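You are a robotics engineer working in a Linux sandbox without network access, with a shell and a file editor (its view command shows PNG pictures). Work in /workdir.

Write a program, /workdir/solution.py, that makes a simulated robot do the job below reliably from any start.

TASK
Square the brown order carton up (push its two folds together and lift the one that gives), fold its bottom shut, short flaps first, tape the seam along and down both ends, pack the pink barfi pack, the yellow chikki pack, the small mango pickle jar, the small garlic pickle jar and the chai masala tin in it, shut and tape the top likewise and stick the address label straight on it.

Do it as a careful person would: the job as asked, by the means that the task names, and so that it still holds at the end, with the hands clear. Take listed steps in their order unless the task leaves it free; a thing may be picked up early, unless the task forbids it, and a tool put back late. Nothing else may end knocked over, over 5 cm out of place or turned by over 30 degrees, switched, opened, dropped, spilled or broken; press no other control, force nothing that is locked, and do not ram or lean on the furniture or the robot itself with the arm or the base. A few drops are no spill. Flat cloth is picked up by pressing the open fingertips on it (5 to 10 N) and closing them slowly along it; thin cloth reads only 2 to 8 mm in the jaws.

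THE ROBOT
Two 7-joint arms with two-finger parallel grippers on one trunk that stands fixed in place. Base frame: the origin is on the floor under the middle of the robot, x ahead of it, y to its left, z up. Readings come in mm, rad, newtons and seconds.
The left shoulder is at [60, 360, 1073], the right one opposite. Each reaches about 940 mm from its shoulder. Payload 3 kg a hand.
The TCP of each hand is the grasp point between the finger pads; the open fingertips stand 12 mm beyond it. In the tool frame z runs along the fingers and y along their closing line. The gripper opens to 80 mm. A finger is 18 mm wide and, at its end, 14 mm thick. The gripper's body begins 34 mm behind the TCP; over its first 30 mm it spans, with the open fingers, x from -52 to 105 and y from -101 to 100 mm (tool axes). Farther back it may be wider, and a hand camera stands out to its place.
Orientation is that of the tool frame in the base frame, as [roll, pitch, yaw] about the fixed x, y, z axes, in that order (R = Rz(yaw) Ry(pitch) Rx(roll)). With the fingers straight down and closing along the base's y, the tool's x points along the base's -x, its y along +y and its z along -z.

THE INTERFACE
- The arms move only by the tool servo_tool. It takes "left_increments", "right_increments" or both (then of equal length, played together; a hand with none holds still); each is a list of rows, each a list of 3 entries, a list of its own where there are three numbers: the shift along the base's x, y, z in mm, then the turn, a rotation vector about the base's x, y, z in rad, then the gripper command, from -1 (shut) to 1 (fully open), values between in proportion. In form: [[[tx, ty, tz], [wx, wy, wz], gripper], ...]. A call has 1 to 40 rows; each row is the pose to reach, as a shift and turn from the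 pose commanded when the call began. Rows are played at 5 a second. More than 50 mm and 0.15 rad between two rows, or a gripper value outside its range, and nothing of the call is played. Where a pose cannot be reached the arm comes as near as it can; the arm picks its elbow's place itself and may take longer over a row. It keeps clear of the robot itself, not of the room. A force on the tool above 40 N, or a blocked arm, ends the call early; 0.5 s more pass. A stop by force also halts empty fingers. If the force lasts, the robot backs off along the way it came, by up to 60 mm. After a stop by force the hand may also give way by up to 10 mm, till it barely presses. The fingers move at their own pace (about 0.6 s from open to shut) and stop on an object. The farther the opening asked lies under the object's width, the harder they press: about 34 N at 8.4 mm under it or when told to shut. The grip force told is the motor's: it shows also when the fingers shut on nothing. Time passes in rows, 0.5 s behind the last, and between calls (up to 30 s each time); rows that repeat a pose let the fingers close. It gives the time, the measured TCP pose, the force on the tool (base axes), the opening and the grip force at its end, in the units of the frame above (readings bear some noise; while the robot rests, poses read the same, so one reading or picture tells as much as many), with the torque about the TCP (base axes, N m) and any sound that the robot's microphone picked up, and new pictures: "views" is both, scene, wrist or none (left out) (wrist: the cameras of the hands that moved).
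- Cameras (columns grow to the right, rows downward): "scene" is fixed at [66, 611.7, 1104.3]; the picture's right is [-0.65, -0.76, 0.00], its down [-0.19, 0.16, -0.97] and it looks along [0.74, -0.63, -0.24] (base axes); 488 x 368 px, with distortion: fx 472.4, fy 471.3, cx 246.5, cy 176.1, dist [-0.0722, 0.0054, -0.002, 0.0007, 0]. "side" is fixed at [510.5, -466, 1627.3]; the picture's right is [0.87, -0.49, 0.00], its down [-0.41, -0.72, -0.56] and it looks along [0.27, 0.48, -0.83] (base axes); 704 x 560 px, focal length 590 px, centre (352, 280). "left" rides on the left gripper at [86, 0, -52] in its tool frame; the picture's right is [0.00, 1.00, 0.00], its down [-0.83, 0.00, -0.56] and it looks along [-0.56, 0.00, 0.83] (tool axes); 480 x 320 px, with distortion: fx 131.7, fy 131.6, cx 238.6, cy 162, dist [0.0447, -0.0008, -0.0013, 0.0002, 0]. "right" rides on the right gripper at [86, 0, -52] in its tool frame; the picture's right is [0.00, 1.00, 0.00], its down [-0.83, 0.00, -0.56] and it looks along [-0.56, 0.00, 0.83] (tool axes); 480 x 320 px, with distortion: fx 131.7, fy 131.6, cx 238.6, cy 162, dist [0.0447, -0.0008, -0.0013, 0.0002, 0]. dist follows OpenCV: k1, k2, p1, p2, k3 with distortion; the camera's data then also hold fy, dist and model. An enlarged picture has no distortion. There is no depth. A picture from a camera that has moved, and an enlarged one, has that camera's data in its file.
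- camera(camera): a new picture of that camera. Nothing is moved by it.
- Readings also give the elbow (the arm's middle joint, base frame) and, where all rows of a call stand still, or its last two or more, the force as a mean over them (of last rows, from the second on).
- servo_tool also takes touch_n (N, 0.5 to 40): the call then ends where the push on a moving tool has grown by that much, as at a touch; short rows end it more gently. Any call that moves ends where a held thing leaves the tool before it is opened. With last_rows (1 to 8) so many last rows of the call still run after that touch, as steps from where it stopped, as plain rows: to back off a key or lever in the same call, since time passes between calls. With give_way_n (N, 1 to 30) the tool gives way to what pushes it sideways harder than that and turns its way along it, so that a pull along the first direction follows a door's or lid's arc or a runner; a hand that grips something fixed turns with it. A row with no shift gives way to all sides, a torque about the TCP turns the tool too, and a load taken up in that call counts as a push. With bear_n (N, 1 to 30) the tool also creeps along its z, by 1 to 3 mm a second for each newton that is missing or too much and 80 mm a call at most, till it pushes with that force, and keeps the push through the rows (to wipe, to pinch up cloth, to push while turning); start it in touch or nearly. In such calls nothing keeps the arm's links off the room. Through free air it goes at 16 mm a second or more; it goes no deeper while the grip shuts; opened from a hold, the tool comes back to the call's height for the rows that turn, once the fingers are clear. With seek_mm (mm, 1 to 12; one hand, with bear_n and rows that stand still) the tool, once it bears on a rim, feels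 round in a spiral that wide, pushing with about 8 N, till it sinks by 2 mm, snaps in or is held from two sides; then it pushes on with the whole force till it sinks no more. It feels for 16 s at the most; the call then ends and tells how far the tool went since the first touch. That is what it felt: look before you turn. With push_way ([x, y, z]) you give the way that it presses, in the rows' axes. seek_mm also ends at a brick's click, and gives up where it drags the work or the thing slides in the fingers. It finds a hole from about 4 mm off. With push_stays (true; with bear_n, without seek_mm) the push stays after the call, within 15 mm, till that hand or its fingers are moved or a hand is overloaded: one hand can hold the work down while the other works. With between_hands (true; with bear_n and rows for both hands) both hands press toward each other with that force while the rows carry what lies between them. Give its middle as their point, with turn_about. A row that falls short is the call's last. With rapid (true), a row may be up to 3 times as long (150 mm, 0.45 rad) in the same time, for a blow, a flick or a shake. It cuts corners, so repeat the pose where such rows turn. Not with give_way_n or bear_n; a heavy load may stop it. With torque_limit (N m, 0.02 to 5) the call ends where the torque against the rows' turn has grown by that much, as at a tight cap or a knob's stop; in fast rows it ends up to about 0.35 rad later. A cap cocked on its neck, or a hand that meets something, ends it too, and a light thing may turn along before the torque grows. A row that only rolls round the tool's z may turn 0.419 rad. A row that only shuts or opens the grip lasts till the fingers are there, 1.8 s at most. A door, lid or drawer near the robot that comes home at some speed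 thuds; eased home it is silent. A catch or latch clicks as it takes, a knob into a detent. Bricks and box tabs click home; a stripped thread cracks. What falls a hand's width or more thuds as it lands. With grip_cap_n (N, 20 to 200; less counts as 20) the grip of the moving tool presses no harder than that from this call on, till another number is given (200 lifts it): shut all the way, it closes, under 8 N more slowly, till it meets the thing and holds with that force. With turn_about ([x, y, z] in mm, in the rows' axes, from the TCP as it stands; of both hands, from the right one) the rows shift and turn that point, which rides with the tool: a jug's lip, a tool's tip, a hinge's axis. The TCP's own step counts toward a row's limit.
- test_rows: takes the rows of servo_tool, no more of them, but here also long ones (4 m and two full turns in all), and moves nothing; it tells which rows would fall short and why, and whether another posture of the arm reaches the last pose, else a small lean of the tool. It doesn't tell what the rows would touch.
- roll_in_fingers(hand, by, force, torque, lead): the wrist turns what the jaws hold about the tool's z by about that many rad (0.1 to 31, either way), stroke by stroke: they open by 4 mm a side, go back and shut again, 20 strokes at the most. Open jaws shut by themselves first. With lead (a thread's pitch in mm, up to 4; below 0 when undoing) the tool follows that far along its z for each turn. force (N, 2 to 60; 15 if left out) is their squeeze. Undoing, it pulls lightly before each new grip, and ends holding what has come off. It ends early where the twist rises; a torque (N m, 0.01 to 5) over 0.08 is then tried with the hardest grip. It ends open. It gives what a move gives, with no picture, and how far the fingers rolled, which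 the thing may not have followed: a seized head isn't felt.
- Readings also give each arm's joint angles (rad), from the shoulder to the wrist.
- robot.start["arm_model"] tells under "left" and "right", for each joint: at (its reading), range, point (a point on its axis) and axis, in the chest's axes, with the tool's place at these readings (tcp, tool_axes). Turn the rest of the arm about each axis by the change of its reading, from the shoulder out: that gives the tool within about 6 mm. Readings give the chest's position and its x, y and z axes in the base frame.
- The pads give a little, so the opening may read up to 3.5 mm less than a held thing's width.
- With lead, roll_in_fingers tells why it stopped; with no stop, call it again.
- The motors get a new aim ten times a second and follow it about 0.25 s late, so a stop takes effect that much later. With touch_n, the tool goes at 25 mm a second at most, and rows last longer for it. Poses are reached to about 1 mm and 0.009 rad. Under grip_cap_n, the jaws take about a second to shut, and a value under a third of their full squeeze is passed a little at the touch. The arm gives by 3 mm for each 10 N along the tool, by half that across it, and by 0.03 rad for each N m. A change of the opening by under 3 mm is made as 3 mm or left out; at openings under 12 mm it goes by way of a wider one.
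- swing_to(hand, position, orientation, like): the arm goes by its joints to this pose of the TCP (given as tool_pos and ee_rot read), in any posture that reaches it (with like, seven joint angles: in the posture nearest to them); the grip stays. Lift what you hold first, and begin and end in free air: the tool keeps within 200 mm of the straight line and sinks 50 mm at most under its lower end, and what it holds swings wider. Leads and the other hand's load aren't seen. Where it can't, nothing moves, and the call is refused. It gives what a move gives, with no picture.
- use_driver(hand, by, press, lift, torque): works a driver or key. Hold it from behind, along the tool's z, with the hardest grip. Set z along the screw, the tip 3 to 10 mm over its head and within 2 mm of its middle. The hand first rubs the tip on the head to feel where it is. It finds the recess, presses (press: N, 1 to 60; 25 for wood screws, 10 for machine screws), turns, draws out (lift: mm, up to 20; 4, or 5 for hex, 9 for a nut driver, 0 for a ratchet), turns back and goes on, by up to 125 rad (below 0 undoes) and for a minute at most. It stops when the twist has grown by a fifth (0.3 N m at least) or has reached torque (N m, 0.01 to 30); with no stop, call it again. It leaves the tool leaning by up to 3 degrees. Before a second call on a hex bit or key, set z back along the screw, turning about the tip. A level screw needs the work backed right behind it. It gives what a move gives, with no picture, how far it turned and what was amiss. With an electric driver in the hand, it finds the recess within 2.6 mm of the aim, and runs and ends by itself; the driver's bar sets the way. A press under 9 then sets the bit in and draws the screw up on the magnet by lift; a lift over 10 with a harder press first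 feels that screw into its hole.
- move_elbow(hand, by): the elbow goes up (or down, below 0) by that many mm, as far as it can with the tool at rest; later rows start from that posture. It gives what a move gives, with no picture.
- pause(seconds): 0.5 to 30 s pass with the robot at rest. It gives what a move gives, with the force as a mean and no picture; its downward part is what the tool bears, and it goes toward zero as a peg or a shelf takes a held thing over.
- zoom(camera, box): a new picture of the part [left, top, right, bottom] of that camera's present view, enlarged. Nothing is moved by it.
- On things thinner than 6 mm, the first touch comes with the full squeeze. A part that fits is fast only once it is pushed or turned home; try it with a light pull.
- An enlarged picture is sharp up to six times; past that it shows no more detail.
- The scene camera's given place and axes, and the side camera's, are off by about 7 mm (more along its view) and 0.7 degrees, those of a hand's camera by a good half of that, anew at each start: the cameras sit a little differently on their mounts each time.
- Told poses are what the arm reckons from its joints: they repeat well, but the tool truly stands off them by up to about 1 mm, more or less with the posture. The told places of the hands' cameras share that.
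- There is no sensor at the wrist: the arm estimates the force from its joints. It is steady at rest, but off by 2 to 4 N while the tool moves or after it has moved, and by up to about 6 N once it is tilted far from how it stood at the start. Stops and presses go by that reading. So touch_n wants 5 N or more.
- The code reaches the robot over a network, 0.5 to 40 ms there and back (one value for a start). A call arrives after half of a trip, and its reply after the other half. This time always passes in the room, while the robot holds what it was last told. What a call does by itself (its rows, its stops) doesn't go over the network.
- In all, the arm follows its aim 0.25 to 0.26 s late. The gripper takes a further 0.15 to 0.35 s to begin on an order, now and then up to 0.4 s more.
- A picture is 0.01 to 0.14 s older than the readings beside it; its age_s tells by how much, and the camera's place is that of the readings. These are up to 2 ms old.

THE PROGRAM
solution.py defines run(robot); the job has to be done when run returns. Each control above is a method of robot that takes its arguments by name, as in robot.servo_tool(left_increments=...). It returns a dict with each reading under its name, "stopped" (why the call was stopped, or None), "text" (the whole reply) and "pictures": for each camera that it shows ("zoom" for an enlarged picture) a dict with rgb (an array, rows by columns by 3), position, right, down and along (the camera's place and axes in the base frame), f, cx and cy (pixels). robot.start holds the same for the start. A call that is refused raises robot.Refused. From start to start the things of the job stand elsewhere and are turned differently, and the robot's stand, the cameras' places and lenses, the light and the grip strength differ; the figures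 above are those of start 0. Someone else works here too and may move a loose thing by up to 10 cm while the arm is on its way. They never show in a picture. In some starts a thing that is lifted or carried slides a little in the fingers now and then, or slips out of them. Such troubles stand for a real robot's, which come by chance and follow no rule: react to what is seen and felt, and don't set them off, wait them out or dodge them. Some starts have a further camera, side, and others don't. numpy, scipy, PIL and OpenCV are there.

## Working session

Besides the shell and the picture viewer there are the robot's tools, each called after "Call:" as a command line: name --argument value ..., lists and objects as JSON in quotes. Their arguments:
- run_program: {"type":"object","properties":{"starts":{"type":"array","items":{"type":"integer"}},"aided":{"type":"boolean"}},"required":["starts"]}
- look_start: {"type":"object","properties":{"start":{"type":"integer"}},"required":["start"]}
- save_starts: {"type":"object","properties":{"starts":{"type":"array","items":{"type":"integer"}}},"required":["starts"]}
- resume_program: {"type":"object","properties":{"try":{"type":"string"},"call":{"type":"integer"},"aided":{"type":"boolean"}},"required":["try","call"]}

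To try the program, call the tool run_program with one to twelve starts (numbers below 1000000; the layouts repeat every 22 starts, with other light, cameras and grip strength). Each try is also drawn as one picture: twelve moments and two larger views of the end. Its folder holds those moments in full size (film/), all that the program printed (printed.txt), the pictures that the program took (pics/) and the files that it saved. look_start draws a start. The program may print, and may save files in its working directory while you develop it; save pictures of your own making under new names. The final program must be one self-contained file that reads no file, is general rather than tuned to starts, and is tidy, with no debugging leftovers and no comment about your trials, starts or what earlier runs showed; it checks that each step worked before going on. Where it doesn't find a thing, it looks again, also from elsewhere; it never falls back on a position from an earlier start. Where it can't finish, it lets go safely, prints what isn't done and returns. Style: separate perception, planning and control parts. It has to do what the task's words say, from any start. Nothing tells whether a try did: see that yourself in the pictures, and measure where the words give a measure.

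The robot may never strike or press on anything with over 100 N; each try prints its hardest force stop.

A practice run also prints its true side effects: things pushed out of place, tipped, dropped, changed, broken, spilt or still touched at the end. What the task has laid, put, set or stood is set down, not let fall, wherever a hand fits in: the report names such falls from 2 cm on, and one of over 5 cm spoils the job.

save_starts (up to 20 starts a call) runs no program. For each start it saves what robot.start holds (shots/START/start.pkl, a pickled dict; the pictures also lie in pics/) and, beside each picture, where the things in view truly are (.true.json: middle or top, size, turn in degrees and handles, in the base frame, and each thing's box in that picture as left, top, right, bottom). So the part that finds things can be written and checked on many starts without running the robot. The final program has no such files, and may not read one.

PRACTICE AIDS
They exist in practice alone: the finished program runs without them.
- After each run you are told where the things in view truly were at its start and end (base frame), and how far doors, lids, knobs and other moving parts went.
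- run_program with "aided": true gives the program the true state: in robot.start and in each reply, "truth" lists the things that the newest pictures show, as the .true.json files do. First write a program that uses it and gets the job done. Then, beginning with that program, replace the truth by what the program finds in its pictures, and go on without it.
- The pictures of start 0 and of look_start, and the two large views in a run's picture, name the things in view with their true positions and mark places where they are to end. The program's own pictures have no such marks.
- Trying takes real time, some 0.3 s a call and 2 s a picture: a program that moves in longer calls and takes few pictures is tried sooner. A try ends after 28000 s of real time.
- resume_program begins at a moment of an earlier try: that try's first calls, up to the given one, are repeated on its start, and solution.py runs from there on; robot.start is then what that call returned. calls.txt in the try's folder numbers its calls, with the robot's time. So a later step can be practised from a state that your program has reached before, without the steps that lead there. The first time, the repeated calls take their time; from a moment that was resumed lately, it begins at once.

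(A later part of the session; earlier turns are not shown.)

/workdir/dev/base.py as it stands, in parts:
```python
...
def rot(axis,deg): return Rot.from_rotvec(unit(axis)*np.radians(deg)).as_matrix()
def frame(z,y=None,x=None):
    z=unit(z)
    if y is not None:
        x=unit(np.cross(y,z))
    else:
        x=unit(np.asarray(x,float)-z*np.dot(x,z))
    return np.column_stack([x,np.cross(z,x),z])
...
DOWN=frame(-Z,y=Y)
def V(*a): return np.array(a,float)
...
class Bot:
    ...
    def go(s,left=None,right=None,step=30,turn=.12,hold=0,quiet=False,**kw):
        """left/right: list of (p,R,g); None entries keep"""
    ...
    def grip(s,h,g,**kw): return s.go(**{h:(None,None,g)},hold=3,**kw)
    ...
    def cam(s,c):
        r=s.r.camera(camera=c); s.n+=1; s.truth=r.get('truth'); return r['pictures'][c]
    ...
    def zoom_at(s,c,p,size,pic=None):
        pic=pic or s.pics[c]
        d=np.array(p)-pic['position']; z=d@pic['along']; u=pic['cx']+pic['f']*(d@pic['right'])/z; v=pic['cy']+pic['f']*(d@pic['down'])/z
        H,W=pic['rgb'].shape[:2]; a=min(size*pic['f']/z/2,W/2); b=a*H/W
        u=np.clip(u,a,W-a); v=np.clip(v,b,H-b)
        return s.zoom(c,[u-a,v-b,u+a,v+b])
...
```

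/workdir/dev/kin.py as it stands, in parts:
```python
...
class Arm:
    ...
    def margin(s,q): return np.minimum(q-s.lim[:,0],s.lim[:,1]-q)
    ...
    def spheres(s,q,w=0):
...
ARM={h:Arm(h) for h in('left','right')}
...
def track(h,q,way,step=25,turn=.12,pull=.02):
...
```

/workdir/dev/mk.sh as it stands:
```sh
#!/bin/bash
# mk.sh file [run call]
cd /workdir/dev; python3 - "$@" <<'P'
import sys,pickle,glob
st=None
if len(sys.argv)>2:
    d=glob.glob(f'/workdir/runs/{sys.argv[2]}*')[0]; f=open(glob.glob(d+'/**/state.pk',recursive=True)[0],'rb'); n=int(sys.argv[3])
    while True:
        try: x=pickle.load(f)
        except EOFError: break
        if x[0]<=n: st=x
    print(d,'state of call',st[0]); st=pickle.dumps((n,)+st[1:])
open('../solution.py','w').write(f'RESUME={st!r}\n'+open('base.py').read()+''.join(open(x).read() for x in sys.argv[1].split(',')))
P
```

Call:
resume_program --try "023_start0" --call 15 --aided true

```text
start 0: the program ran to its end; ended at 143 s after 27 calls; force stops 0; side effects: none; picture: runs/026_start0/film.png
truly, at the start (base frame, mm): brown order carton middle [666.0, 41.0, 742.0], turned -91.0 degrees; pink barfi pack middle [820.0, 323.0, 758.0], turned 4.0 degrees; brown order carton inside top [622.0, 42.0, 828.0], turned -91.0 degrees; yellow chikki pack middle [874.0, 240.0, 755.0], turned 12.0 degrees; small mango pickle jar middle [638.0, 236.0, 761.0], turned -77.0 degrees; small garlic pickle jar middle [715.0, 328.0, 761.0], turned -95.0 degrees; chai masala tin middle [759.0, 214.0, 761.0], turned -94.0 degrees; address label middle [885.0, -272.0, 815.0], turned -120.0 degrees; brown order carton back bottom flap middle [569.0, -127.0, 752.0], turned to 0.0 degrees (shut 90.0, open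 0.0); brown order carton right bottom flap middle [572.0, -162.0, 745.0], turned to -0.0 degrees (shut 90.0, open 0.0); brown order carton back wall middle [663.0, -129.0, 752.0], turned to 178.0 degrees (shut 90.0, open 0.0); brown order carton front bottom flap middle [573.0, 43.0, 742.0], turned to 0.0 degrees (shut 90.0, open 0.0); brown order carton right wall middle [662.0, -164.0, 745.0], turned to 2.0 degrees (shut 90.0, open 0.0); brown order carton left bottom flap middle [577.0, 78.0, 749.0], turned to 0.0 degrees (shut 90.0, open 0.0); brown order carton left wall middle [667.0, 76.0, 749.0], turned to 2.0 degrees (shut 90.0, open 0.0); brown order carton back top flap middle [757.0, -131.0, 752.0], turned to 0.0 degrees (shut 90.0, open 0.0)
truly, at the end (base frame, mm): brown order carton middle [663.0, -126.0, 742.0], turned -91.0 degrees; pink barfi pack middle [820.0, 323.0, 758.0], turned 4.0 degrees; brown order carton inside top [619.0, -125.0, 829.0], turned -91.0 degrees; yellow chikki pack middle [874.0, 240.0, 755.0], turned 12.0 degrees; small mango pickle jar middle [638.0, 236.0, 761.0], turned -77.0 degrees; small garlic pickle jar middle [715.0, 328.0, 761.0], turned -95.0 degrees; chai masala tin middle [759.0, 214.0, 761.0], turned -93.0 degrees; address label middle [885.0, -272.0, 815.0], turned -120.0 degrees; brown order carton left wall middle [666.0, -3.0, 829.0], turned to 90.7 degrees (shut 90.0, open 0.0); brown order carton right wall middle [661.0, -247.0, 829.0], turned to 90.7 degrees (shut 90.0, open 0.0); brown order carton back wall middle [663.0, -124.0, 915.0], turned to 89.3 degrees (shut 90.0, open 0.0); brown order carton left top flap middle [756.0, -6.0, 829.0], turned to 1.0 degrees (shut 90.0, open 0.0); brown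 order carton left bottom flap middle [576.0, -2.0, 829.0], turned to 1.0 degrees (shut 90.0, open 0.0); brown order carton right top flap middle [751.0, -248.0, 829.0], turned to 0.1 degrees (shut 90.0, open 0.0); brown order carton right bottom flap middle [571.0, -245.0, 829.0], turned to 0.1 degrees (shut 90.0, open 0.0); brown order carton back top flap middle [757.0, -126.0, 916.0], turned to -0.9 degrees (shut 90.0, open 0.0)
truly, parts that move: brown order carton back bottom flap turns from 90 (shut) to 0 (open) degrees: 0 at the start, 0 to 0 on the way, 0 at the end; brown order carton right bottom flap turns from 90 (shut) to 0 (open) degrees: -0 at the start, -0 to 0.1 on the way, 0.1 at the end; brown order carton back wall turns from 90 (shut) to 0 (open) degrees: 178 at the start, 45 to 178 on the way, 89.3 at the end; brown order carton front bottom flap turns from 90 (shut) to 0 (open) degrees: 0 at the start, 0 to 0 on the way, 0 at the end; brown order carton right wall turns from 90 (shut) to 0 (open) degrees: 2 at the start, 2 to 135 on the way, 90.7 at the end; brown order carton left bottom flap turns from 90 (shut) to 0 (open) degrees: 0 at the start, 0 to 1.2 on the way, 1 at the end; brown order carton left wall turns from 90 (shut) to 0 (open) degrees: 2 at the start, 2 to 135 on the way, 90.7 at the end; brown order carton back top flap turns from 90 (shut) to 0 (open) degrees: 0 at the start, -3.1 to 0 on the way, -0.9 at the end
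#16 t=30 l [668.6  92.9 761.4] e[ 0.7  0.6 -0.4] a0.3 F[ 0.1  2.2 -1.9] w48.1 r [ 663.3 -202.6  910.8] e[ 0.5 -0.7  0.5] a0.2 F[ 0.1 -4.4 -1.9] w48.1  
   T: right wall=79.7
      [664.0, -184.0, 777.0]
#18 t=32 r [ 662.7 -202.8  879.2] e[-0.1 -0.9 -0.1] a0.1 F[ 0.5 -5.4 -2. ] w48.1  
#19 t=33 r [ 663.6 -203.   877.8] e[ 0.8 -1.1 15.5] a0.2 F[ 0.1 -3.1 -3. ] w48.1 stopped in row 3 (right hand): the force on the tool changed by as much as was asked; the  
#20 t=34 r [ 663.2 -203.   877.7] e[-0.4  0.   1.9] a0.2 F[ 0.2 -3.5  0.7] w48.1  
   T: right wall=87.2
      [664.0, -182.0, 743.0]
#23 t=40 l [667.3   5.5 929.6] e[0.9 0.5 3.6] a0.4 F[-2.1  0.7  5.1] w47.8  
#24 t=42 r [ 662.8 -302.5  936.6] e[-0.8  0.5  0.8] a0.1 F[ 0.3  1.2 -0.9] w48.1  
   T: right wall=86.9
      [664.0, -182.0, 743.0]
#26 t=47 l [670.8 165.4 821.6] e[1.6 0.7 4.8] a1.0 F[-3.1  0.3  9.9] w47.6  
   T: right wall=135.0
      [659.0, -173.0, 873.0]
#28 t=53 l [666.7   6.5 943.4] e[ 0.3  1.5 -0.6] a0.4 F[-1.9 -0.4 -2. ] w48.1  
   T: right wall=83.0
      [663.0, -218.0, 743.0]
   T: right wall=83.0
#31 t=61 l [669.8 165.8 816.1] e[ 0.6  1.1 -0.7] a0.4 F[ 1.5  0.4 -1.5] w48.1  
   T: right wall=134.0
      [662.0, -196.0, 864.0]
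#34 t=97 l [667.5   6.  943.7] e[ 1.1  1.  -0.3] a0.4 F[-1.5 -0.8 -1.2] w48.1  
   T: right wall=91.0
      [660.0, -236.0, 743.0]
   T: right wall=91.0
#37 t=105 l [669.9 172.2 793.8] e[ 0.6  0.9 -0.3] a0.4 F[-2.1 -0.1 -1.4] w48.1  
   T: right wall=128.5
      [662.0, -186.0, 898.0]
#40 t=142 l [666.9   5.8 943.6] e[ 0.5  0.8 -0.4] a0.4 F[ 0.4  0.7 -1.8] w48.1  
   T: right wall=91.1
      [661.0, -246.0, 744.0]
   T: right wall=91.1
```

```bash
cd /workdir; python3 dev/mont.py - 4 360
```

```text
/workdir/runs/026_start0 9
```

View /tmp/a.png

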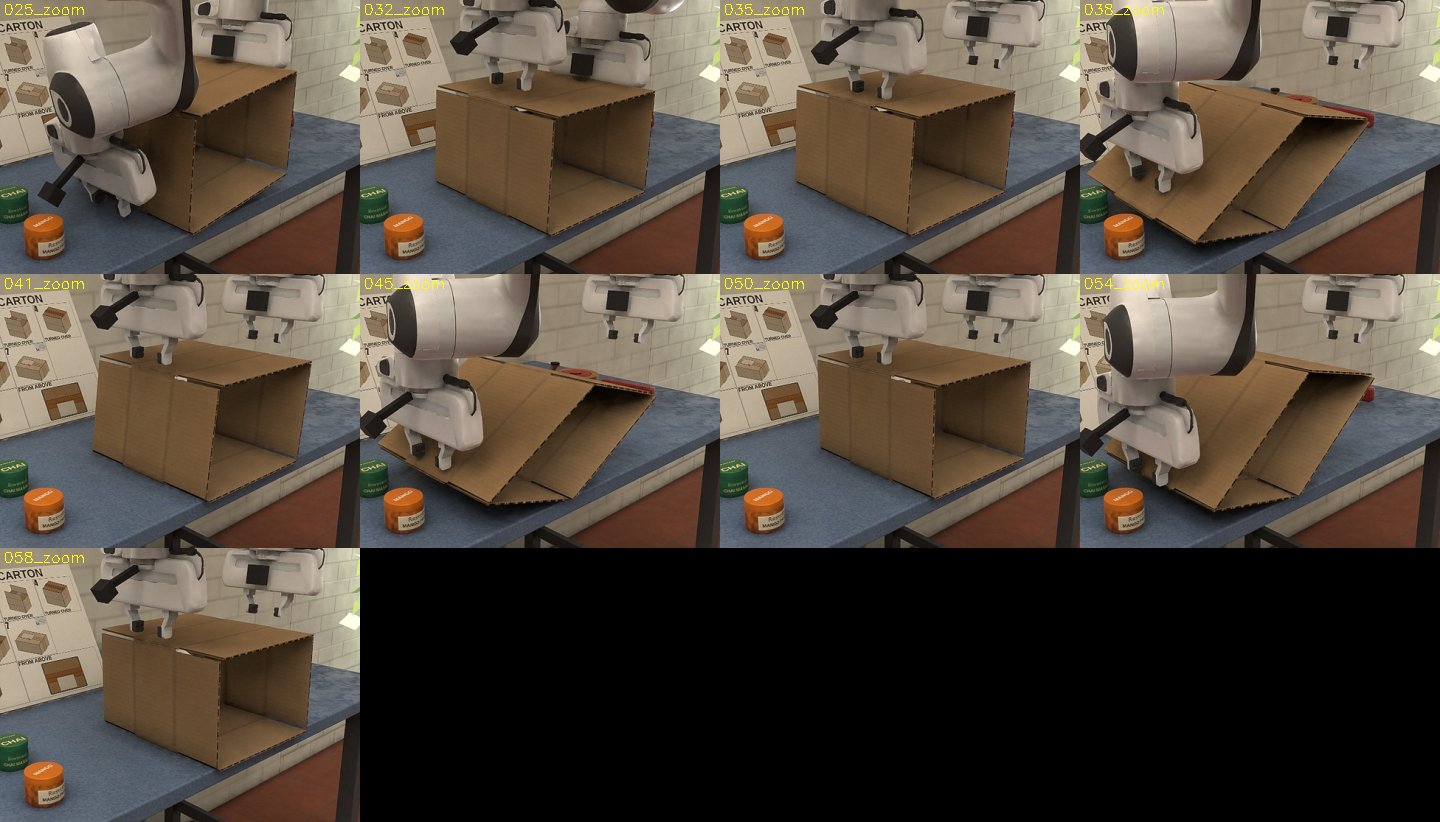

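```bash
cd /workdir/dev; cat > t2.py <<'E'
exec(open('/workdir/dev/kin.py').read())
np.set_printoptions(precision=2)
def hand(h,c,half,phi,tau):
    s=1 if h=='left' else -1
    M=rot(Y,phi); x0=M@(-X); t=np.radians(tau)
    z=-s*Y*np.cos(t)-x0*np.sin(t); R=frame(z,x=x0)
    return (c+s*Y*(half+12*np.cos(t)+9*abs(np.sin(t))),R)
for h in('left','right'):
    a=ARM[h]; s=1 if h=='left' else -1
    for name,half,way in(('stand',123.5,[(V(670,-40,855),0,20),(V(670,-40,930),45,20),(V(700,-40,876),90,20)]),
                    ('flip',88.5,[(V(690,-40,876),-90,-15),(V(690,-40,930),-45,0),(V(690,-40,930),0,15),(V(690,-40,930),45,20),(V(690,-40,800),90,25)]),
                    ('flip2',88.5,[(V(690,-40,876),-65,0),(V(690,-40,930),-45,10),(V(690,-40,930),0,15),(V(690,-40,930),45,20),(V(690,-40,810),115,25)])):
        W=[hand(h,c,half,p,t) for c,p,t in way]
        q=track(h,a.at,[(V(600,s*250,1000),DOWN),hand(h,way[0][0]+V(0,s*50,60),half,0,10)])[0][-1]
        print(h,name)
        for w in W:
            Q,e=track(h,q,[w]); q=Q[-1]; S,Hp=a.spheres(q,40)
            print('   ',q,round(e,1),'margin',a.margin(Q).min().round(2),'low',(S[:,2]-S[:,3]).min().round()-740,Hp[:,2].min().round()-740)
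E
python3 t2.py
```

```text
left stand
    [-0.25  0.82  0.45  1.93  1.84  1.12 -1.26] 0.0 margin 0.91 low 69.0 12.0
    [-0.23  0.57  0.47  1.98  1.64  0.92 -0.2 ] 0.0 margin 0.95 low 181.0 115.0
    [-0.13  0.79  0.35  1.7   1.26  1.04  0.78] 0.0 margin 0.94 low 142.0 102.0
left flip
    [-0.12  0.82  0.4   1.7   1.34  1.05 -2.41] 0.0 margin 0.91 low 130.0 45.0
    [-0.2   0.82  0.45  1.7   1.46  1.25 -1.68] 0.0 margin 0.9 low 144.0 102.0
    [-0.24  0.73  0.52  1.87  1.76  1.07 -1.08] 0.0 margin 0.92 low 144.0 87.0
    [-0.19  0.64  0.5   1.88  1.63  0.86 -0.17] 0.0 margin 1.01 low 181.0 115.0
    [-0.04  0.92  0.34  1.64  1.26  0.91  0.74] 0.0 margin 0.81 low 78.0 31.0
left flip2
    [-0.17  0.93  0.42  1.64  1.45  1.25 -2.09] 0.0 margin 0.79 low 90.0 29.0
    [-0.25  0.83  0.5   1.77  1.63  1.25 -1.81] 0.0 margin 0.82 low 112.0 93.0
    [-0.26  0.74  0.53  1.87  1.75  1.06 -1.08] 0.0 margin 0.91 low 144.0 87.0
    [-0.2   0.65  0.52  1.88  1.62  0.85 -0.17] 0.0 margin 1.01 low 181.0 115.0
    [-0.02  0.98  0.29  1.5   1.1   1.12  1.26] 0.0 margin 0.75 low 82.0 25.0
right stand
    [-0.17  0.75  0.19  1.97  1.81  1.33 -1.19] 0.0 margin 0.98 low 69.0 15.0
    [-0.13  0.5   0.18  2.02  1.61  1.14 -0.18] 0.0 margin 1.01 low 181.0 115.0
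    [-0.07  0.74  0.11  1.72  1.3   1.24  0.74] 0.0 margin 0.99 low 142.0 102.0
right flip
    [-0.06  0.75  0.14  1.74  1.38  1.26 -2.45] 0.0 margin 0.97 low 130.0 45.0
    [-0.14  0.75  0.19  1.74  1.49  1.47 -1.69] 0.0 margin 0.97 low 144.0 102.0
    [-0.16  0.64  0.24  1.93  1.75  1.29 -1.03] 0.0 margin 0.99 low 144.0 90.0
    [-0.1   0.56  0.22  1.94  1.63  1.08 -0.15] 0.0 margin 1.09 low 181.0 115.0
    [-0.    0.86  0.12  1.69  1.31  1.1   0.68] 0.0 margin 0.87 low 78.0 31.0
right flip2
    [-0.12  0.87  0.17  1.68  1.49  1.47 -2.1 ] 0.0 margin 0.86 low 90.0 29.0
    [-0.18  0.76  0.23  1.81  1.65  1.48 -1.78] 0.0 margin 0.88 low 112.0 93.0
    [-0.17  0.65  0.25  1.93  1.74  1.28 -1.03] 0.0 margin 0.99 low 144.0 90.0
    [-0.11  0.56  0.24  1.94  1.62  1.07 -0.15] 0.0 margin 1.09 low 181.0 115.0
    [-0.    0.93  0.1   1.54  1.16  1.29  1.19] 0.0 margin 0.8 low 82.0 25.0
```

```bash
cd /workdir/dev; cat > lib.py <<'E'
TZ=740.
def clamp_pose(h,c,M,half,tau,off=V(0,0,0)):
    """M: rotation of the grip frame (x=-camera side, y=squeeze axis to left)"""
    s=1 if h=='left' else -1; t=np.radians(tau)
    R=frame(-s*Y*np.cos(t)+X*np.sin(t),x=-X)
    return (c+M@(off+s*Y*(half+12*np.cos(t)+9*abs(np.sin(t)))),M@R)
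def both(f): return dict(left=f('left'),right=f('right'))
def show(b,c,size=600,cam='scene',*k):
    b.zoom_at(cam,c,size); T=b.truth; T=T['things'] if isinstance(T,dict) else T
    o=[]
    for t in T:
        n=t['name'].replace('brown order carton','C')
        if n=='C': o.append(f"C{t['centre']} yaw{t['yaw']} tilt{t['tilt']}")
        elif n=='C inside': o.append(f"in{t['top']} yaw{t['yaw']}")
        elif 'now' in t and abs(t['now'])>1.5: o.append(f"{''.join(w[0] if i!=1 else w[:2] for i,w in enumerate(n[2:].split()))}={t['now']:.0f}")
        elif any(x in n for x in k): o.append(f"{n} {t.get('centre')} yaw{t.get('yaw')} tilt{t.get('tilt')}")
    print('   T:',' '.join(o)); return {t['name']:t for t in T}
E
cat > e9.py <<'E'
def run(robot):
    b=Bot(robot)
    C=rot(Z,-1); c=V(661,-125,828.5); off=V(0,0,32); g=0
    up=V(0,0,90)
    b.go(left=[(V(640,110,1000),DOWN,g),(clamp_pose('left',c+up,C,160,20,off))],right=[(V(640,-330,1000),DOWN,g),clamp_pose('right',c+up,C,160,20,off)],quiet=True)
    b.go(**both(lambda h:clamp_pose(h,c,C,140,20,off)),step=20,quiet=True)
    b.go(**both(lambda h:clamp_pose(h,c,C,120,20,off)),step=5,hold=2); show(b,c)
    way=[(V(661,-110,860),0),(V(670,-80,915),15),(V(680,-50,925),45),(V(690,-40,915),75),(V(690,-40,890),90)]
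    b.go(**both(lambda h:[clamp_pose(h,p,C@rot(Y,a),120,20,off) for p,a in way]),step=15,turn=.1,hold=2); show(b,c)
    c=V(690,-40,876.5)
    b.go(**both(lambda h:clamp_pose(h,c,C@rot(Y,90),120,20,off)),step=4,hold=2)
    b.go(**both(lambda h:clamp_pose(h,c,C@rot(Y,90),160,20,off)),step=8,quiet=True); show(b,c)
    b.go(left=[(V(680,180,1080),),(V(600,150,1120),rot(Z,90)@DOWN)],right=[(V(680,-260,1080),),(V(600,-330,1120),DOWN)],quiet=True)
    T=show(b,c); b.cam('side')
    # pinch near long flap
    R=C@rot(Z,90)@DOWN; p=c+C@V(-86.75,0,136.5-14)
    b.go(left=[(p+V(0,0,50),R,-.2),(p,)],step=20,hold=1); b.grip('left',-1); show(b,c)
    b.go(left=(p+V(0,0,8),),step=3,hold=2); show(b,c)
    W=[(c+rot(Z,-a)@(p-c)+V(0,0,8),rot(Z,-a)@R) for a in range(10,91,10)]
    b.go(left=W,step=10,turn=.08,hold=2); show(b,c)
    b.go(left=(W[-1][0]-V(0,0,8),),step=3,hold=2); b.grip('left',-.2,quiet=True)
    b.go(left=(W[-1][0]+V(0,0,80),),quiet=True); show(b,c)
E
./mk.sh lib.py,e9.py 026 41
```

```text
/workdir/runs/026_start0 state of call 40
```

Call:
resume_program --try "026_start0" --call 41 --aided true

```text
start 0: the program ran to its end; ended at 183 s after 23 calls; force stops 0; side effects: none; picture: runs/027_start0/film.png
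truly, at the start (base frame, mm): brown order carton middle [666.0, 41.0, 742.0], turned -91.0 degrees; pink barfi pack middle [820.0, 323.0, 758.0], turned 4.0 degrees; brown order carton inside top [622.0, 42.0, 828.0], turned -91.0 degrees; yellow chikki pack middle [874.0, 240.0, 755.0], turned 12.0 degrees; small mango pickle jar middle [638.0, 236.0, 761.0], turned -77.0 degrees; small garlic pickle jar middle [715.0, 328.0, 761.0], turned -95.0 degrees; chai masala tin middle [759.0, 214.0, 761.0], turned -94.0 degrees; address label middle [885.0, -272.0, 815.0], turned -120.0 degrees; brown order carton back bottom flap middle [569.0, -127.0, 752.0], turned to 0.0 degrees (shut 90.0, open 0.0); brown order carton right bottom flap middle [572.0, -162.0, 745.0], turned to -0.0 degrees (shut 90.0, open 0.0); brown order carton back wall middle [663.0, -129.0, 752.0], turned to 178.0 degrees (shut 90.0, open 0.0); brown order carton front bottom flap middle [573.0, 43.0, 742.0], turned to 0.0 degrees (shut 90.0, open 0.0); brown order carton right wall middle [662.0, -164.0, 745.0], turned to 2.0 degrees (shut 90.0, open 0.0); brown order carton left bottom flap middle [577.0, 78.0, 749.0], turned to 0.0 degrees (shut 90.0, open 0.0); brown order carton left wall middle [667.0, 76.0, 749.0], turned to 2.0 degrees (shut 90.0, open 0.0); brown order carton back top flap middle [757.0, -131.0, 752.0], turned to 0.0 degrees (shut 90.0, open 0.0)
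truly, at the end (base frame, mm): brown order carton middle [700.0, -7.0, 876.0], turned -93.0 degrees; pink barfi pack middle [820.0, 323.0, 758.0], turned 4.0 degrees; yellow chikki pack middle [874.0, 240.0, 755.0], turned 12.0 degrees; small mango pickle jar middle [638.0, 236.0, 761.0], turned -77.0 degrees; small garlic pickle jar middle [715.0, 328.0, 761.0], turned -95.0 degrees; chai masala tin middle [759.0, 214.0, 761.0], turned -93.0 degrees; address label middle [885.0, -272.0, 815.0], turned -120.0 degrees; brown order carton front bottom flap middle [701.0, -7.0, 970.0], turned to 1.5 degrees (shut 90.0, open 0.0); brown order carton left bottom flap middle [791.0, 98.0, 966.0], turned to 0.9 degrees (shut 90.0, open 0.0); brown order carton back bottom flap middle [870.0, -39.0, 970.0], turned to 0.0 degrees (shut 90.0, open 0.0); brown order carton left wall middle [791.0, 99.0, 876.0], turned to 81.9 degrees (shut 90.0, open 0.0); brown order carton right bottom flap middle [779.0, -145.0, 966.0], turned to 0.1 degrees (shut 90.0, open 0.0); brown order carton back wall middle [870.0, -39.0, 876.0], turned to 98.1 degrees (shut 90.0, open 0.0); brown order carton right wall middle [779.0, -145.0, 876.0], turned to 81.9 degrees (shut 90.0, open 0.0); brown order carton front top flap middle [700.0, -7.0, 783.0], turned to 0.2 degrees (shut 90.0, open 0.0); brown order carton left top flap middle [791.0, 98.0, 787.0], turned to 1.0 degrees (shut 90.0, open 0.0)
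truly, parts that move: brown order carton back bottom flap turns from 90 (shut) to 0 (open) degrees: 0 at the start, 0 to 0 on the way, 0 at the end; brown order carton right bottom flap turns from 90 (shut) to 0 (open) degrees: -0 at the start, -0 to 0.1 on the way, 0.1 at the end; brown order carton back wall turns from 90 (shut) to 0 (open) degrees: 178 at the start, 45 to 178 on the way, 98.1 at the end; brown order carton front bottom flap turns from 90 (shut) to 0 (open) degrees: 0 at the start, 0 to 1.5 on the way, 1.5 at the end; brown order carton right wall turns from 90 (shut) to 0 (open) degrees: 2 at the start, 2 to 135 on the way, 81.9 at the end; brown order carton left bottom flap turns from 90 (shut) to 0 (open) degrees: 0 at the start, 0 to 1.2 on the way, 0.9 at the end; brown order carton left wall turns from 90 (shut) to 0 (open) degrees: 2 at the start, 2 to 135 on the way, 81.9 at the end; brown order carton back top flap turns from 90 (shut) to 0 (open) degrees: 0 at the start, -3.1 to 0 on the way, -0.9 at the end
#44 t=151 l [665.1  13.6 860.8] e[1.8 4.3 0.3] a0.5 F[ 3.4  7.5 -3.6] w40.5 r [ 658.  -262.2  860.1] e[-0.7 -2.9 -0.4] a0.3 F[ 0.3 -8.1 -2.1] w40.0  
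   T: C[663.0, -125.0, 742.0] yaw-91.0 tilt0 in[619.0, -124.0, 828.0] yaw-91.0 rwa=90 lwa=90 bwa=90
#46 t=157 l [725.1  94.7 889.1] e[ 0.8  0.9 -0.9] a0.4 F[ 3.6  0.4 -6.1] w40.0 r [ 718.5 -174.1  889.6] e[-1.2  0.8 -0.4] a0.2 F[ 1.9 -1.7 -1. ] w40.0  
   T: C[644.0, -41.0, 876.0] yaw-73.0 tilt90 in[727.0, -16.0, 921.0] yaw-73.0 lwa=73 rwa=73 bwa=107
#48 t=158 l [725.4  94.6 876.1] e[ 1.1  0.8 -0.4] a0.4 F[ 3.   0.9 -3.8] w40.0 r [ 718.4 -174.2  876.4] e[-1.3  0.7 -0.1] a0.2 F[ 0.6 -2.4 -0.4] w40.0  
   T: C[644.0, -41.0, 876.0] yaw-73.0 tilt90 in[727.0, -16.0, 921.0] yaw-73.0 lwa=73 rwa=73 bwa=107
   T: C[644.0, -41.0, 876.0] yaw-73.0 tilt90 in[727.0, -16.0, 921.0] yaw-73.0 lwa=73 rwa=73 bwa=107
#54 t=169 l [604.  -37.1 998.6] e[ 0.7  1.4 -0.4] a0.6 F[-2.   0.1  0. ] w32.0  
#55 t=171 l [604.5 -37.5 998.9] e[ 1.2  1.  -0.1] a0.6 F[-1.9  0.  -0.3] w0.0  
   T: C[645.0, -42.0, 876.0] yaw-73.0 tilt90 lwa=74 rwa=74 bwa=106
#57 t=172 l [ 604.5  -37.4 1006.4] e[ 1.2  1.1 -0.6] a0.5 F[-1.6 -0.8 -2.2] w0.0  
   T: C[645.0, -42.0, 876.0] yaw-73.0 tilt90 lwa=74 rwa=74 bwa=106
#59 t=179 l [ 692.7   47.9 1006.2] e[ 1.2  1.2 -0.8] a0.4 F[ 0.3 -1.5 -1. ] w0.0  
   T: C[699.0, -6.0, 876.0] yaw-93.0 tilt90 lwa=82 bwa=98 rwa=82
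#61 t=180 l [692.6  47.7 998.7] e[ 1.1  1.  -0.3] a0.4 F[-0.9 -0.7 -1.6] w0.0  
   T: C[700.0, -7.0, 876.0] yaw-93.0 tilt90 lwa=82 bwa=98 rwa=82
```

```bash
cd /workdir; python3 dev/mont.py - 5 300
```

```text
/workdir/runs/027_start0 10
```

View /tmp/a.png

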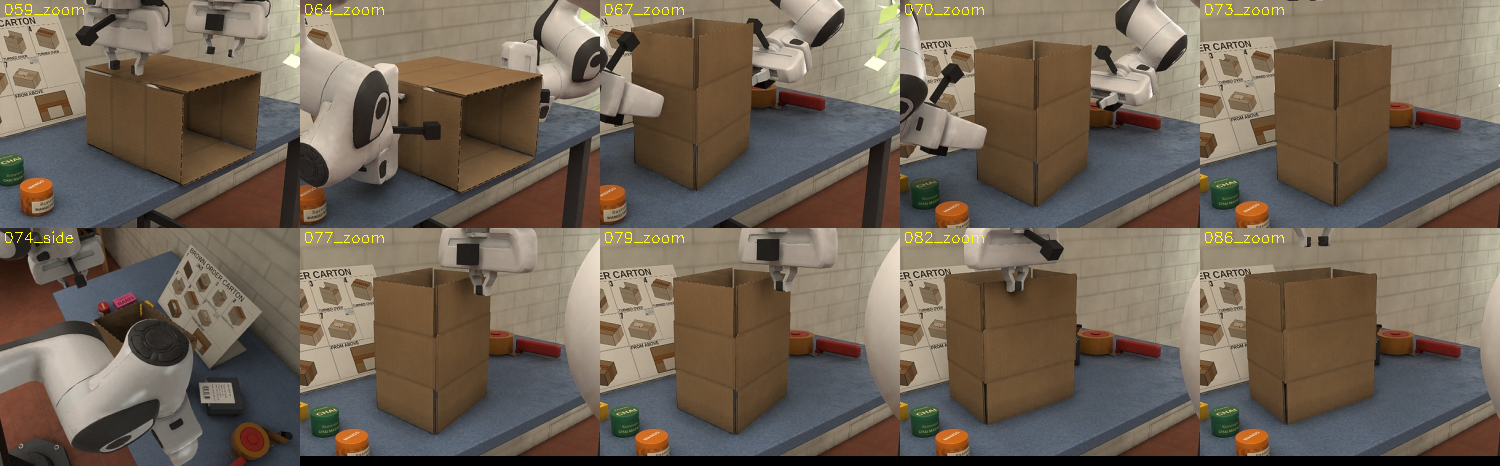

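```bash
cd /workdir/dev; cat > e9.py <<'E'
def run(robot):
    b=Bot(robot)
    C=rot(Z,-1); c=V(661,-125,828.5); off=V(0,0,32); g=0
    way=[(V(661,-125,835),0),(V(661,-110,860),0),(V(670,-80,915),15),(V(675,-65,920),30),(V(680,-50,925),45),(V(690,-40,915),75),(V(690,-40,890),90)]
    for p,a in way:
        b.go(**both(lambda h:[clamp_pose(h,p,C@rot(Y,a),120,20,off)]),step=15,turn=.1,hold=2); T=show(b,p)
        print([ (n[19:22],T[n]['centre']) for n in T if n.endswith(('left wall','right wall'))],b.last['left_wrist_torque'],b.last['right_wrist_torque'])
E
./mk.sh lib.py,e9.py 027 44; tail -32 ../runs/027_start0/calls.txt | cut -c1-100 | head -12
```

```text
/workdir/runs/027_start0 state of call 44
33 91.4 s pause
34 97.3 s servo_tool
35 97.4 s zoom
36 98.9 s servo_tool
37 104.6 s servo_tool
38 104.6 s zoom
39 135.2 s pause
40 141.5 s servo_tool
41 141.5 s zoom
42 147.8 s servo_tool
43 149.3 s servo_tool
44 151.0 s servo_tool
```

Call:
resume_program --try "027_start0" --call 44 --aided true

```text
start 0: the program ran to its end; ended at 162 s after 14 calls; force stops 0; side effects: none; picture: runs/028_start0/film.png
truly, at the start (base frame, mm): brown order carton middle [666.0, 41.0, 742.0], turned -91.0 degrees; pink barfi pack middle [820.0, 323.0, 758.0], turned 4.0 degrees; brown order carton inside top [622.0, 42.0, 828.0], turned -91.0 degrees; yellow chikki pack middle [874.0, 240.0, 755.0], turned 12.0 degrees; small mango pickle jar middle [638.0, 236.0, 761.0], turned -77.0 degrees; small garlic pickle jar middle [715.0, 328.0, 761.0], turned -95.0 degrees; chai masala tin middle [759.0, 214.0, 761.0], turned -94.0 degrees; address label middle [885.0, -272.0, 815.0], turned -120.0 degrees; brown order carton back bottom flap middle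 [569.0, -127.0, 752.0], turned to 0.0 degrees (shut 90.0, open 0.0); brown order carton right bottom flap middle [572.0, -162.0, 745.0], turned to -0.0 degrees (shut 90.0, open 0.0); brown order carton back wall middle [663.0, -129.0, 752.0], turned to 178.0 degrees (shut 90.0, open 0.0); brown order carton front bottom flap middle [573.0, 43.0, 742.0], turned to 0.0 degrees (shut 90.0, open 0.0); brown order carton right wall middle [662.0, -164.0, 745.0], turned to 2.0 degrees (shut 90.0, open 0.0); brown order carton left bottom flap middle [577.0, 78.0, 749.0], turned to 0.0 degrees (shut 90.0, open 0.0); brown order carton left wall middle [667.0, 76.0, 749.0], turned to 2.0 degrees (shut 90.0, open 0.0); brown order carton back top flap middle [757.0, -131.0, 752.0], turned to 0.0 degrees (shut 90.0, open 0.0)
truly, at the end (base frame, mm): brown order carton middle [648.0, -44.0, 876.0], turned -68.0 degrees; pink barfi pack middle [820.0, 323.0, 758.0], turned 4.0 degrees; brown order carton inside top [728.0, -11.0, 921.0], turned -68.0 degrees; yellow chikki pack middle [874.0, 240.0, 755.0], turned 12.0 degrees; small mango pickle jar middle [638.0, 236.0, 761.0], turned -77.0 degrees; small garlic pickle jar middle [715.0, 328.0, 761.0], turned -95.0 degrees; chai masala tin middle [759.0, 214.0, 761.0], turned -93.0 degrees; address label middle [885.0, -272.0, 815.0], turned -120.0 degrees; brown order carton left wall middle [689.0, 74.0, 876.0], turned to 70.6 degrees (shut 90.0, open 0.0); brown order carton right wall middle [780.0, -152.0, 876.0], turned to 70.6 degrees (shut 90.0, open 0.0); brown order carton left bottom flap middle [689.0, 73.0, 966.0], turned to 1.0 degrees (shut 90.0, open 0.0); brown order carton right bottom flap middle [779.0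, -152.0, 966.0], turned to 0.1 degrees (shut 90.0, open 0.0); brown order carton left top flap middle [689.0, 73.0, 787.0], turned to 1.0 degrees (shut 90.0, open 0.0); brown order carton right top flap middle [779.0, -152.0, 787.0], turned to 0.1 degrees (shut 90.0, open 0.0); brown order carton back wall middle [821.0, -34.0, 876.0], turned to 109.4 degrees (shut 90.0, open 0.0); brown order carton front bottom flap middle [648.0, -44.0, 970.0], turned to 0.0 degrees (shut 90.0, open 0.0)
truly, parts that move: brown order carton back bottom flap turns from 90 (shut) to 0 (open) degrees: 0 at the start, 0 to 0 on the way, 0 at the end; brown order carton right bottom flap turns from 90 (shut) to 0 (open) degrees: -0 at the start, -0 to 0.1 on the way, 0.1 at the end; brown order carton back wall turns from 90 (shut) to 0 (open) degrees: 178 at the start, 88.9 to 178 on the way, 109.4 at the end; brown order carton front bottom flap turns from 90 (shut) to 0 (open) degrees: 0 at the start, 0 to 0 on the way, 0 at the end; brown order carton right wall turns from 90 (shut) to 0 (open) degrees: 2 at the start, 2 to 91.1 on the way, 70.6 at the end; brown order carton left bottom flap turns from 90 (shut) to 0 (open) degrees: 0 at the start, 0 to 1 on the way, 1 at the end; brown order carton left wall turns from 90 (shut) to 0 (open) degrees: 2 at the start, 2 to 91.1 on the way, 70.6 at the end; brown order carton back top flap turns from 90 (shut) to 0 (open) degrees: 0 at the start, -0.9 to 0 on the way, -0.9 at the end
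 l [665.3  13.9 865.7] e[ 2.   4.6 -1.3] a0.6 F[ 3.5  6.3 -6.2] w40.0 r [ 658.2 -262.2  866.2] e[-0.5 -2.9 -0.8] a0.2 F[ 0.6 -7.5 -2.9] w40.0  
   T: C[663.0, -125.0, 747.0] yaw-91.0 tilt0 in[619.0, -123.0, 834.0] yaw-91.0 rwa=90 lwa=90 bwa=90
[('rig', [661.0, -246.0, 835.0]), ('lef', [666.0, -3.0, 834.0])] [-0.47, -0.33, -0.48] [0.36, 0.06, 0.13]
#47 t=154 l [664.9  29.  891. ] e[ 1.6  4.7 -1. ] a0.7 F[ 2.6  5.9 -7.1] w40.0 r [ 657.8 -246.6  891.4] e[-0.9 -2.3 -0.6] a0.2 F[ 1.  -7.4 -3.6] w39.8  
   T: C[663.0, -109.0, 772.0] yaw-91.0 tilt0 in[619.0, -108.0, 859.0] yaw-91.0 rwa=90 lwa=90 bwa=90
[('rig', [660.0, -231.0, 860.0]), ('lef', [666.0, 13.0, 859.0])] [-0.44, -0.33, -0.31] [0.48, 0.11, 0.21]
#49 t=155 l [682.4  59.4 944.8] e[ 1.8  5.2 -1.1] a0.6 F[ 2.3  5.5 -6.7] w40.0 r [ 674.8 -216.4  945.1] e[-1.1 -1.9 -0.8] a0.4 F[ 0.7 -6.8 -3. ] w40.0  
   T: C[650.0, -78.0, 830.0] yaw-91.0 tilt15 in[629.0, -78.0, 925.0] yaw-91.0 rwa=90 lwa=90 bwa=90
[('rig', [669.0, -201.0, 914.0]), ('lef', [675.0, 43.0, 913.0])] [-0.57, -0.39, -0.26] [0.27, 0.13, 0.18]
#51 t=157 l [695.5  73.4 946.9] e[ 2.2  4.3 -0.8] a0.8 F[ 2.3  6.7 -6.4] w40.0 r [ 688.3 -202.2  947.6] e[-0.4 -2.6 -0.1] a0.2 F[ 0.6 -8.3 -1.3] w40.0  
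   T: C[635.0, -63.0, 843.0] yaw-91.0 tilt30 in[639.0, -63.0, 940.0] yaw-91.0 rwa=90 lwa=90 bwa=90
[('rig', [675.0, -186.0, 919.0]), ('lef', [681.0, 58.0, 918.0])] [-0.61, -0.26, -0.37] [0.08, 0.09, 0.13]
#53 t=158 l [706.6  88.9 946.7] e[ 1.6  5.  -0.9] a0.7 F[ 1.2  7.3 -5.3] w40.0 r [ 699.6 -187.1  947.4] e[-0.7 -2.4 -0.2] a0.4 F[-1.1 -8.1 -1. ] w40.0  
   T: C[621.0, -48.0, 861.0] yaw-91.0 tilt44 in[650.0, -48.0, 954.0] yaw-91.0 rwa=90 lwa=90 bwa=90
[('rig', [680.0, -171.0, 923.0]), ('lef', [685.0, 73.0, 922.0])] [-0.37, -0.22, -0.22] [0.12, 0.12, -0.01]
#55 t=161 l [723.9  94.8 922.7] e[ 0.7  1.  -0.6] a0.6 F[ 1.9  0.6 -5. ] w40.0 r [ 717.7 -173.6  923.2] e[-0.9  1.3 -0.1] a0.4 F[-2.1 -1.2 -1.8] w40.0  
   T: C[634.0, -38.0, 874.0] yaw-69.0 tilt80 in[706.0, -10.0, 933.0] yaw-69.0 lwa=70 rwa=70 bwa=110
[('lef', [676.0, 78.0, 889.0]), ('rig', [763.0, -149.0, 888.0])] [-0.32, 0.02, -0.26] [0.15, -0.03, -0.2]
#57 t=162 l [725.2  95.4 889.6] e[ 0.9  1.6 -0.4] a0.6 F[ 2.6  0.3 -3.9] w40.0 r [ 718.8 -173.3  890.1] e[-0.9  1.6  0.1] a0.4 F[-0.2 -1.8 -2.6] w40.0  
   T: C[648.0, -44.0, 876.0] yaw-68.0 tilt90 in[728.0, -11.0, 921.0] yaw-68.0 lwa=71 rwa=71 bwa=109
[('lef', [689.0, 74.0, 876.0]), ('rig', [780.0, -152.0, 876.0])] [-0.3, 0.04, -0.34] [0.31, 0.04, -0.1]
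```

```bash
cd /workdir/dev; cat > e9.py <<'E'
def run(robot):
    b=Bot(robot)
    C=rot(Z,-1); c=V(661,-125,828.5); off=V(0,0,32); g=0
    for a in(45,50,55,60,65,70,75):
        p=V(680,-50,925)+(a-45)/30*V(10,10,-10)
        b.go(**both(lambda h:[clamp_pose(h,p,C@rot(Y,a),120,20,off)]),step=15,turn=.1,hold=5); T=show(b,p)
        print(np.round(b.last['left_joint angles'],2).tolist(),np.round(b.last['right_joint angles'],2).tolist())
E
./mk.sh lib.py,e9.py 028 53
```

```text
/workdir/runs/028_start0 state of call 53
```

Call:
resume_program --try "028_start0" --call 53 --aided true

```text
start 0: the program ran to its end; ended at 171 s after 14 calls; force stops 0; side effects: order carton right is still touched; order carton left is still touched; order carton left top is still touched; picture: runs/029_start0/film.png
truly, at the start (base frame, mm): brown order carton middle [666.0, 41.0, 742.0], turned -91.0 degrees; pink barfi pack middle [820.0, 323.0, 758.0], turned 4.0 degrees; brown order carton inside top [622.0, 42.0, 828.0], turned -91.0 degrees; yellow chikki pack middle [874.0, 240.0, 755.0], turned 12.0 degrees; small mango pickle jar middle [638.0, 236.0, 761.0], turned -77.0 degrees; small garlic pickle jar middle [715.0, 328.0, 761.0], turned -95.0 degrees; chai masala tin middle [759.0, 214.0, 761.0], turned -94.0 degrees; address label middle [885.0, -272.0, 815.0], turned -120.0 degrees; brown order carton back bottom flap middle [569.0, -127.0, 752.0], turned to 0.0 degrees (shut 90.0, open 0.0); brown order carton right bottom flap middle [572.0, -162.0, 745.0], turned to -0.0 degrees (shut 90.0, open 0.0); brown order carton back wall middle [663.0, -129.0, 752.0], turned to 178.0 degrees (shut 90.0, open 0.0); brown order carton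 front bottom flap middle [573.0, 43.0, 742.0], turned to 0.0 degrees (shut 90.0, open 0.0); brown order carton right wall middle [662.0, -164.0, 745.0], turned to 2.0 degrees (shut 90.0, open 0.0); brown order carton left bottom flap middle [577.0, 78.0, 749.0], turned to 0.0 degrees (shut 90.0, open 0.0); brown order carton left wall middle [667.0, 76.0, 749.0], turned to 2.0 degrees (shut 90.0, open 0.0); brown order carton back top flap middle [757.0, -131.0, 752.0], turned to 0.0 degrees (shut 90.0, open 0.0)
truly, at the end (base frame, mm): brown order carton middle [588.0, -18.0, 823.0], turned -73.0 degrees; pink barfi pack middle [820.0, 323.0, 758.0], turned 4.0 degrees; brown order carton inside top [605.0, -12.0, 919.0], turned -73.0 degrees; yellow chikki pack middle [874.0, 240.0, 755.0], turned 12.0 degrees; small mango pickle jar middle [638.0, 236.0, 761.0], turned -77.0 degrees; small garlic pickle jar middle [715.0, 328.0, 761.0], turned -95.0 degrees; chai masala tin middle [759.0, 214.0, 761.0], turned -93.0 degrees; address label middle [885.0, -272.0, 815.0], turned -120.0 degrees; brown order carton right wall middle [680.0, -149.0, 887.0], turned to 68.5 degrees (shut 90.0, open 0.0); brown order carton left top flap middle [677.0, 104.0, 832.0], turned to 1.0 degrees (shut 90.0, open 0.0); brown order carton right bottom flap middle [613.0, -170.0, 942.0], turned to 0.1 degrees (shut 90.0, open 0.0); brown order carton right top flap middle [748.0, -128.0, 832.0], turned to 0.1 degrees (shut 90.0, open 0.0); brown order carton left wall middle [609.0, 84.0, 887.0], turned to 68.5 degrees (shut 90.0, open 0.0); brown order carton back wall middle [701.0, -47.0, 951.0], turned to 111.5 degrees (shut 90.0, open 0.0); brown order carton back top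 flap middle [772.0, -25.0, 894.0], turned to -0.9 degrees (shut 90.0, open 0.0); brown order carton back bottom flap middle [630.0, -69.0, 1009.0], turned to 0.0 degrees (shut 90.0, open 0.0)
truly, parts that move: brown order carton back bottom flap turns from 90 (shut) to 0 (open) degrees: 0 at the start, 0 to 0 on the way, 0 at the end; brown order carton right bottom flap turns from 90 (shut) to 0 (open) degrees: -0 at the start, -0 to 0.1 on the way, 0.1 at the end; brown order carton back wall turns from 90 (shut) to 0 (open) degrees: 178 at the start, 88.9 to 178 on the way, 111.5 at the end; brown order carton front bottom flap turns from 90 (shut) to 0 (open) degrees: 0 at the start, 0 to 0 on the way, 0 at the end; brown order carton right wall turns from 90 (shut) to 0 (open) degrees: 2 at the start, 2 to 91.1 on the way, 68.5 at the end; brown order carton left bottom flap turns from 90 (shut) to 0 (open) degrees: 0 at the start, 0 to 1 on the way, 1 at the end; brown order carton left wall turns from 90 (shut) to 0 (open) degrees: 2 at the start, 2 to 91.1 on the way, 68.5 at the end; brown order carton back top flap turns from 90 (shut) to 0 (open) degrees: 0 at the start, -0.9 to 0 on the way, -0.9 at the end
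#54 t=160 l [706.5  89.  946.7] e[ 1.5  5.1 -0.9] a0.8 F[ 1.1  7.3 -5.2] w40.0 r [ 699.4 -187.1  947.3] e[-0.9 -2.4 -0.3] a0.3 F[-1.1 -8.1 -1. ] w40.0  
   T: C[621.0, -48.0, 861.0] yaw-91.0 tilt44 in[650.0, -48.0, 954.0] yaw-91.0 rwa=90 lwa=90 bwa=90
[-0.26, 0.64, 0.55, 1.85, 1.53, 0.86, -0.09] [-0.17, 0.52, 0.22, 1.94, 1.57, 1.11, -0.11]
#56 t=162 l [710.2  90.2 943.5] e[ 1.7  4.6 -0.4] a0.8 F[ 2.3  5.9 -5.7] w40.0 r [ 702.9 -185.5  943.5] e[-0.9 -2.4 -0.4] a0.4 F[-0.6 -6.9 -2. ] w40.0  
   T: C[618.0, -46.0, 865.0] yaw-91.0 tilt50 in[655.0, -47.0, 955.0] yaw-91.0 rwa=90 lwa=90 bwa=90
[-0.25, 0.65, 0.53, 1.83, 1.48, 0.87, 0.03] [-0.16, 0.54, 0.21, 1.91, 1.53, 1.11, 0.0]
#58 t=164 l [713.8  91.9 938.9] e[ 1.9  4.7 -1.1] a0.5 F[ 2.2  6.2 -4. ] w40.0 r [ 706.8 -183.9  939.4] e[-0.4 -2.4 -0.6] a0.2 F[-1.9 -7.8 -2.8] w40.0  
   T: C[615.0, -45.0, 868.0] yaw-91.0 tilt54 in[660.0, -45.0, 955.0] yaw-91.0 rwa=90 lwa=90 bwa=90
[-0.24, 0.67, 0.51, 1.8, 1.43, 0.88, 0.14] [-0.15, 0.56, 0.2, 1.88, 1.5, 1.11, 0.1]
#60 t=166 l [716.3  91.1 935.6] e[ 1.2  2.2 -0.4] a0.8 F[ 2.4  4.1 -5.4] w40.0 r [ 710.  -180.6  935.3] e[-0.4 -0.8 -0.7] a0.1 F[-1.6 -4.9 -2.1] w40.0  
   T: C[596.0, -42.0, 853.0] yaw-79.0 tilt52 in[635.0, -30.0, 941.0] yaw-79.0 rwa=78 lwa=78 bwa=102
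[-0.22, 0.68, 0.49, 1.77, 1.38, 0.89, 0.26] [-0.14, 0.58, 0.2, 1.85, 1.46, 1.12, 0.22]
#62 t=167 l [719.5  92.  931.4] e[ 1.5  1.5 -0.5] a0.7 F[ 2.1  1.8 -4.2] w40.0 r [ 712.5 -177.9  931.8] e[-0.8  0.3 -0.1] a0.1 F[-0.7 -4.5 -3.9] w40.0  
   T: C[607.0, -31.0, 839.0] yaw-69.0 tilt47 in[638.0, -19.0, 931.0] yaw-69.0 rwa=70 lwa=70 bwa=110
[-0.21, 0.7, 0.47, 1.74, 1.33, 0.92, 0.38] [-0.13, 0.6, 0.19, 1.82, 1.42, 1.13, 0.32]
#64 t=169 l [721.6  94.  927. ] e[ 0.9  1.9 -0.6] a0.4 F[ 2.5  1.3 -5.2] w40.0 r [ 715.1 -175.9  927.5] e[-1.   0.6 -0.1] a0.3 F[ 0.6 -3.4 -2.1] w40.0  
   T: C[600.0, -26.0, 835.0] yaw-71.0 tilt44 in[627.0, -17.0, 928.0] yaw-71.0 rwa=69 lwa=69 bwa=111
[-0.2, 0.72, 0.45, 1.71, 1.3, 0.94, 0.49] [-0.12, 0.63, 0.18, 1.79, 1.39, 1.14, 0.43]
#66 t=171 l [724.1  95.6 923.2] e[ 0.9  1.8 -0.1] a0.5 F[ 2.6  3.1 -2.3] w40.0 r [ 717.5 -174.9  923.3] e[-1.1 -0.   0. ] a0.1 F[ 0.6 -4.  -2.5] w40.0  
   T: C[588.0, -18.0, 823.0] yaw-73.0 tilt38 in[605.0, -12.0, 919.0] yaw-73.0 rwa=68 lwa=68 bwa=112
[-0.18, 0.74, 0.44, 1.68, 1.25, 0.97, 0.6] [-0.11, 0.65, 0.18, 1.76, 1.36, 1.16, 0.52]
```

```bash
cd /workdir; python3 dev/mont.py - 4 360 -7:
```

```text
/workdir/runs/029_start0 7
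```

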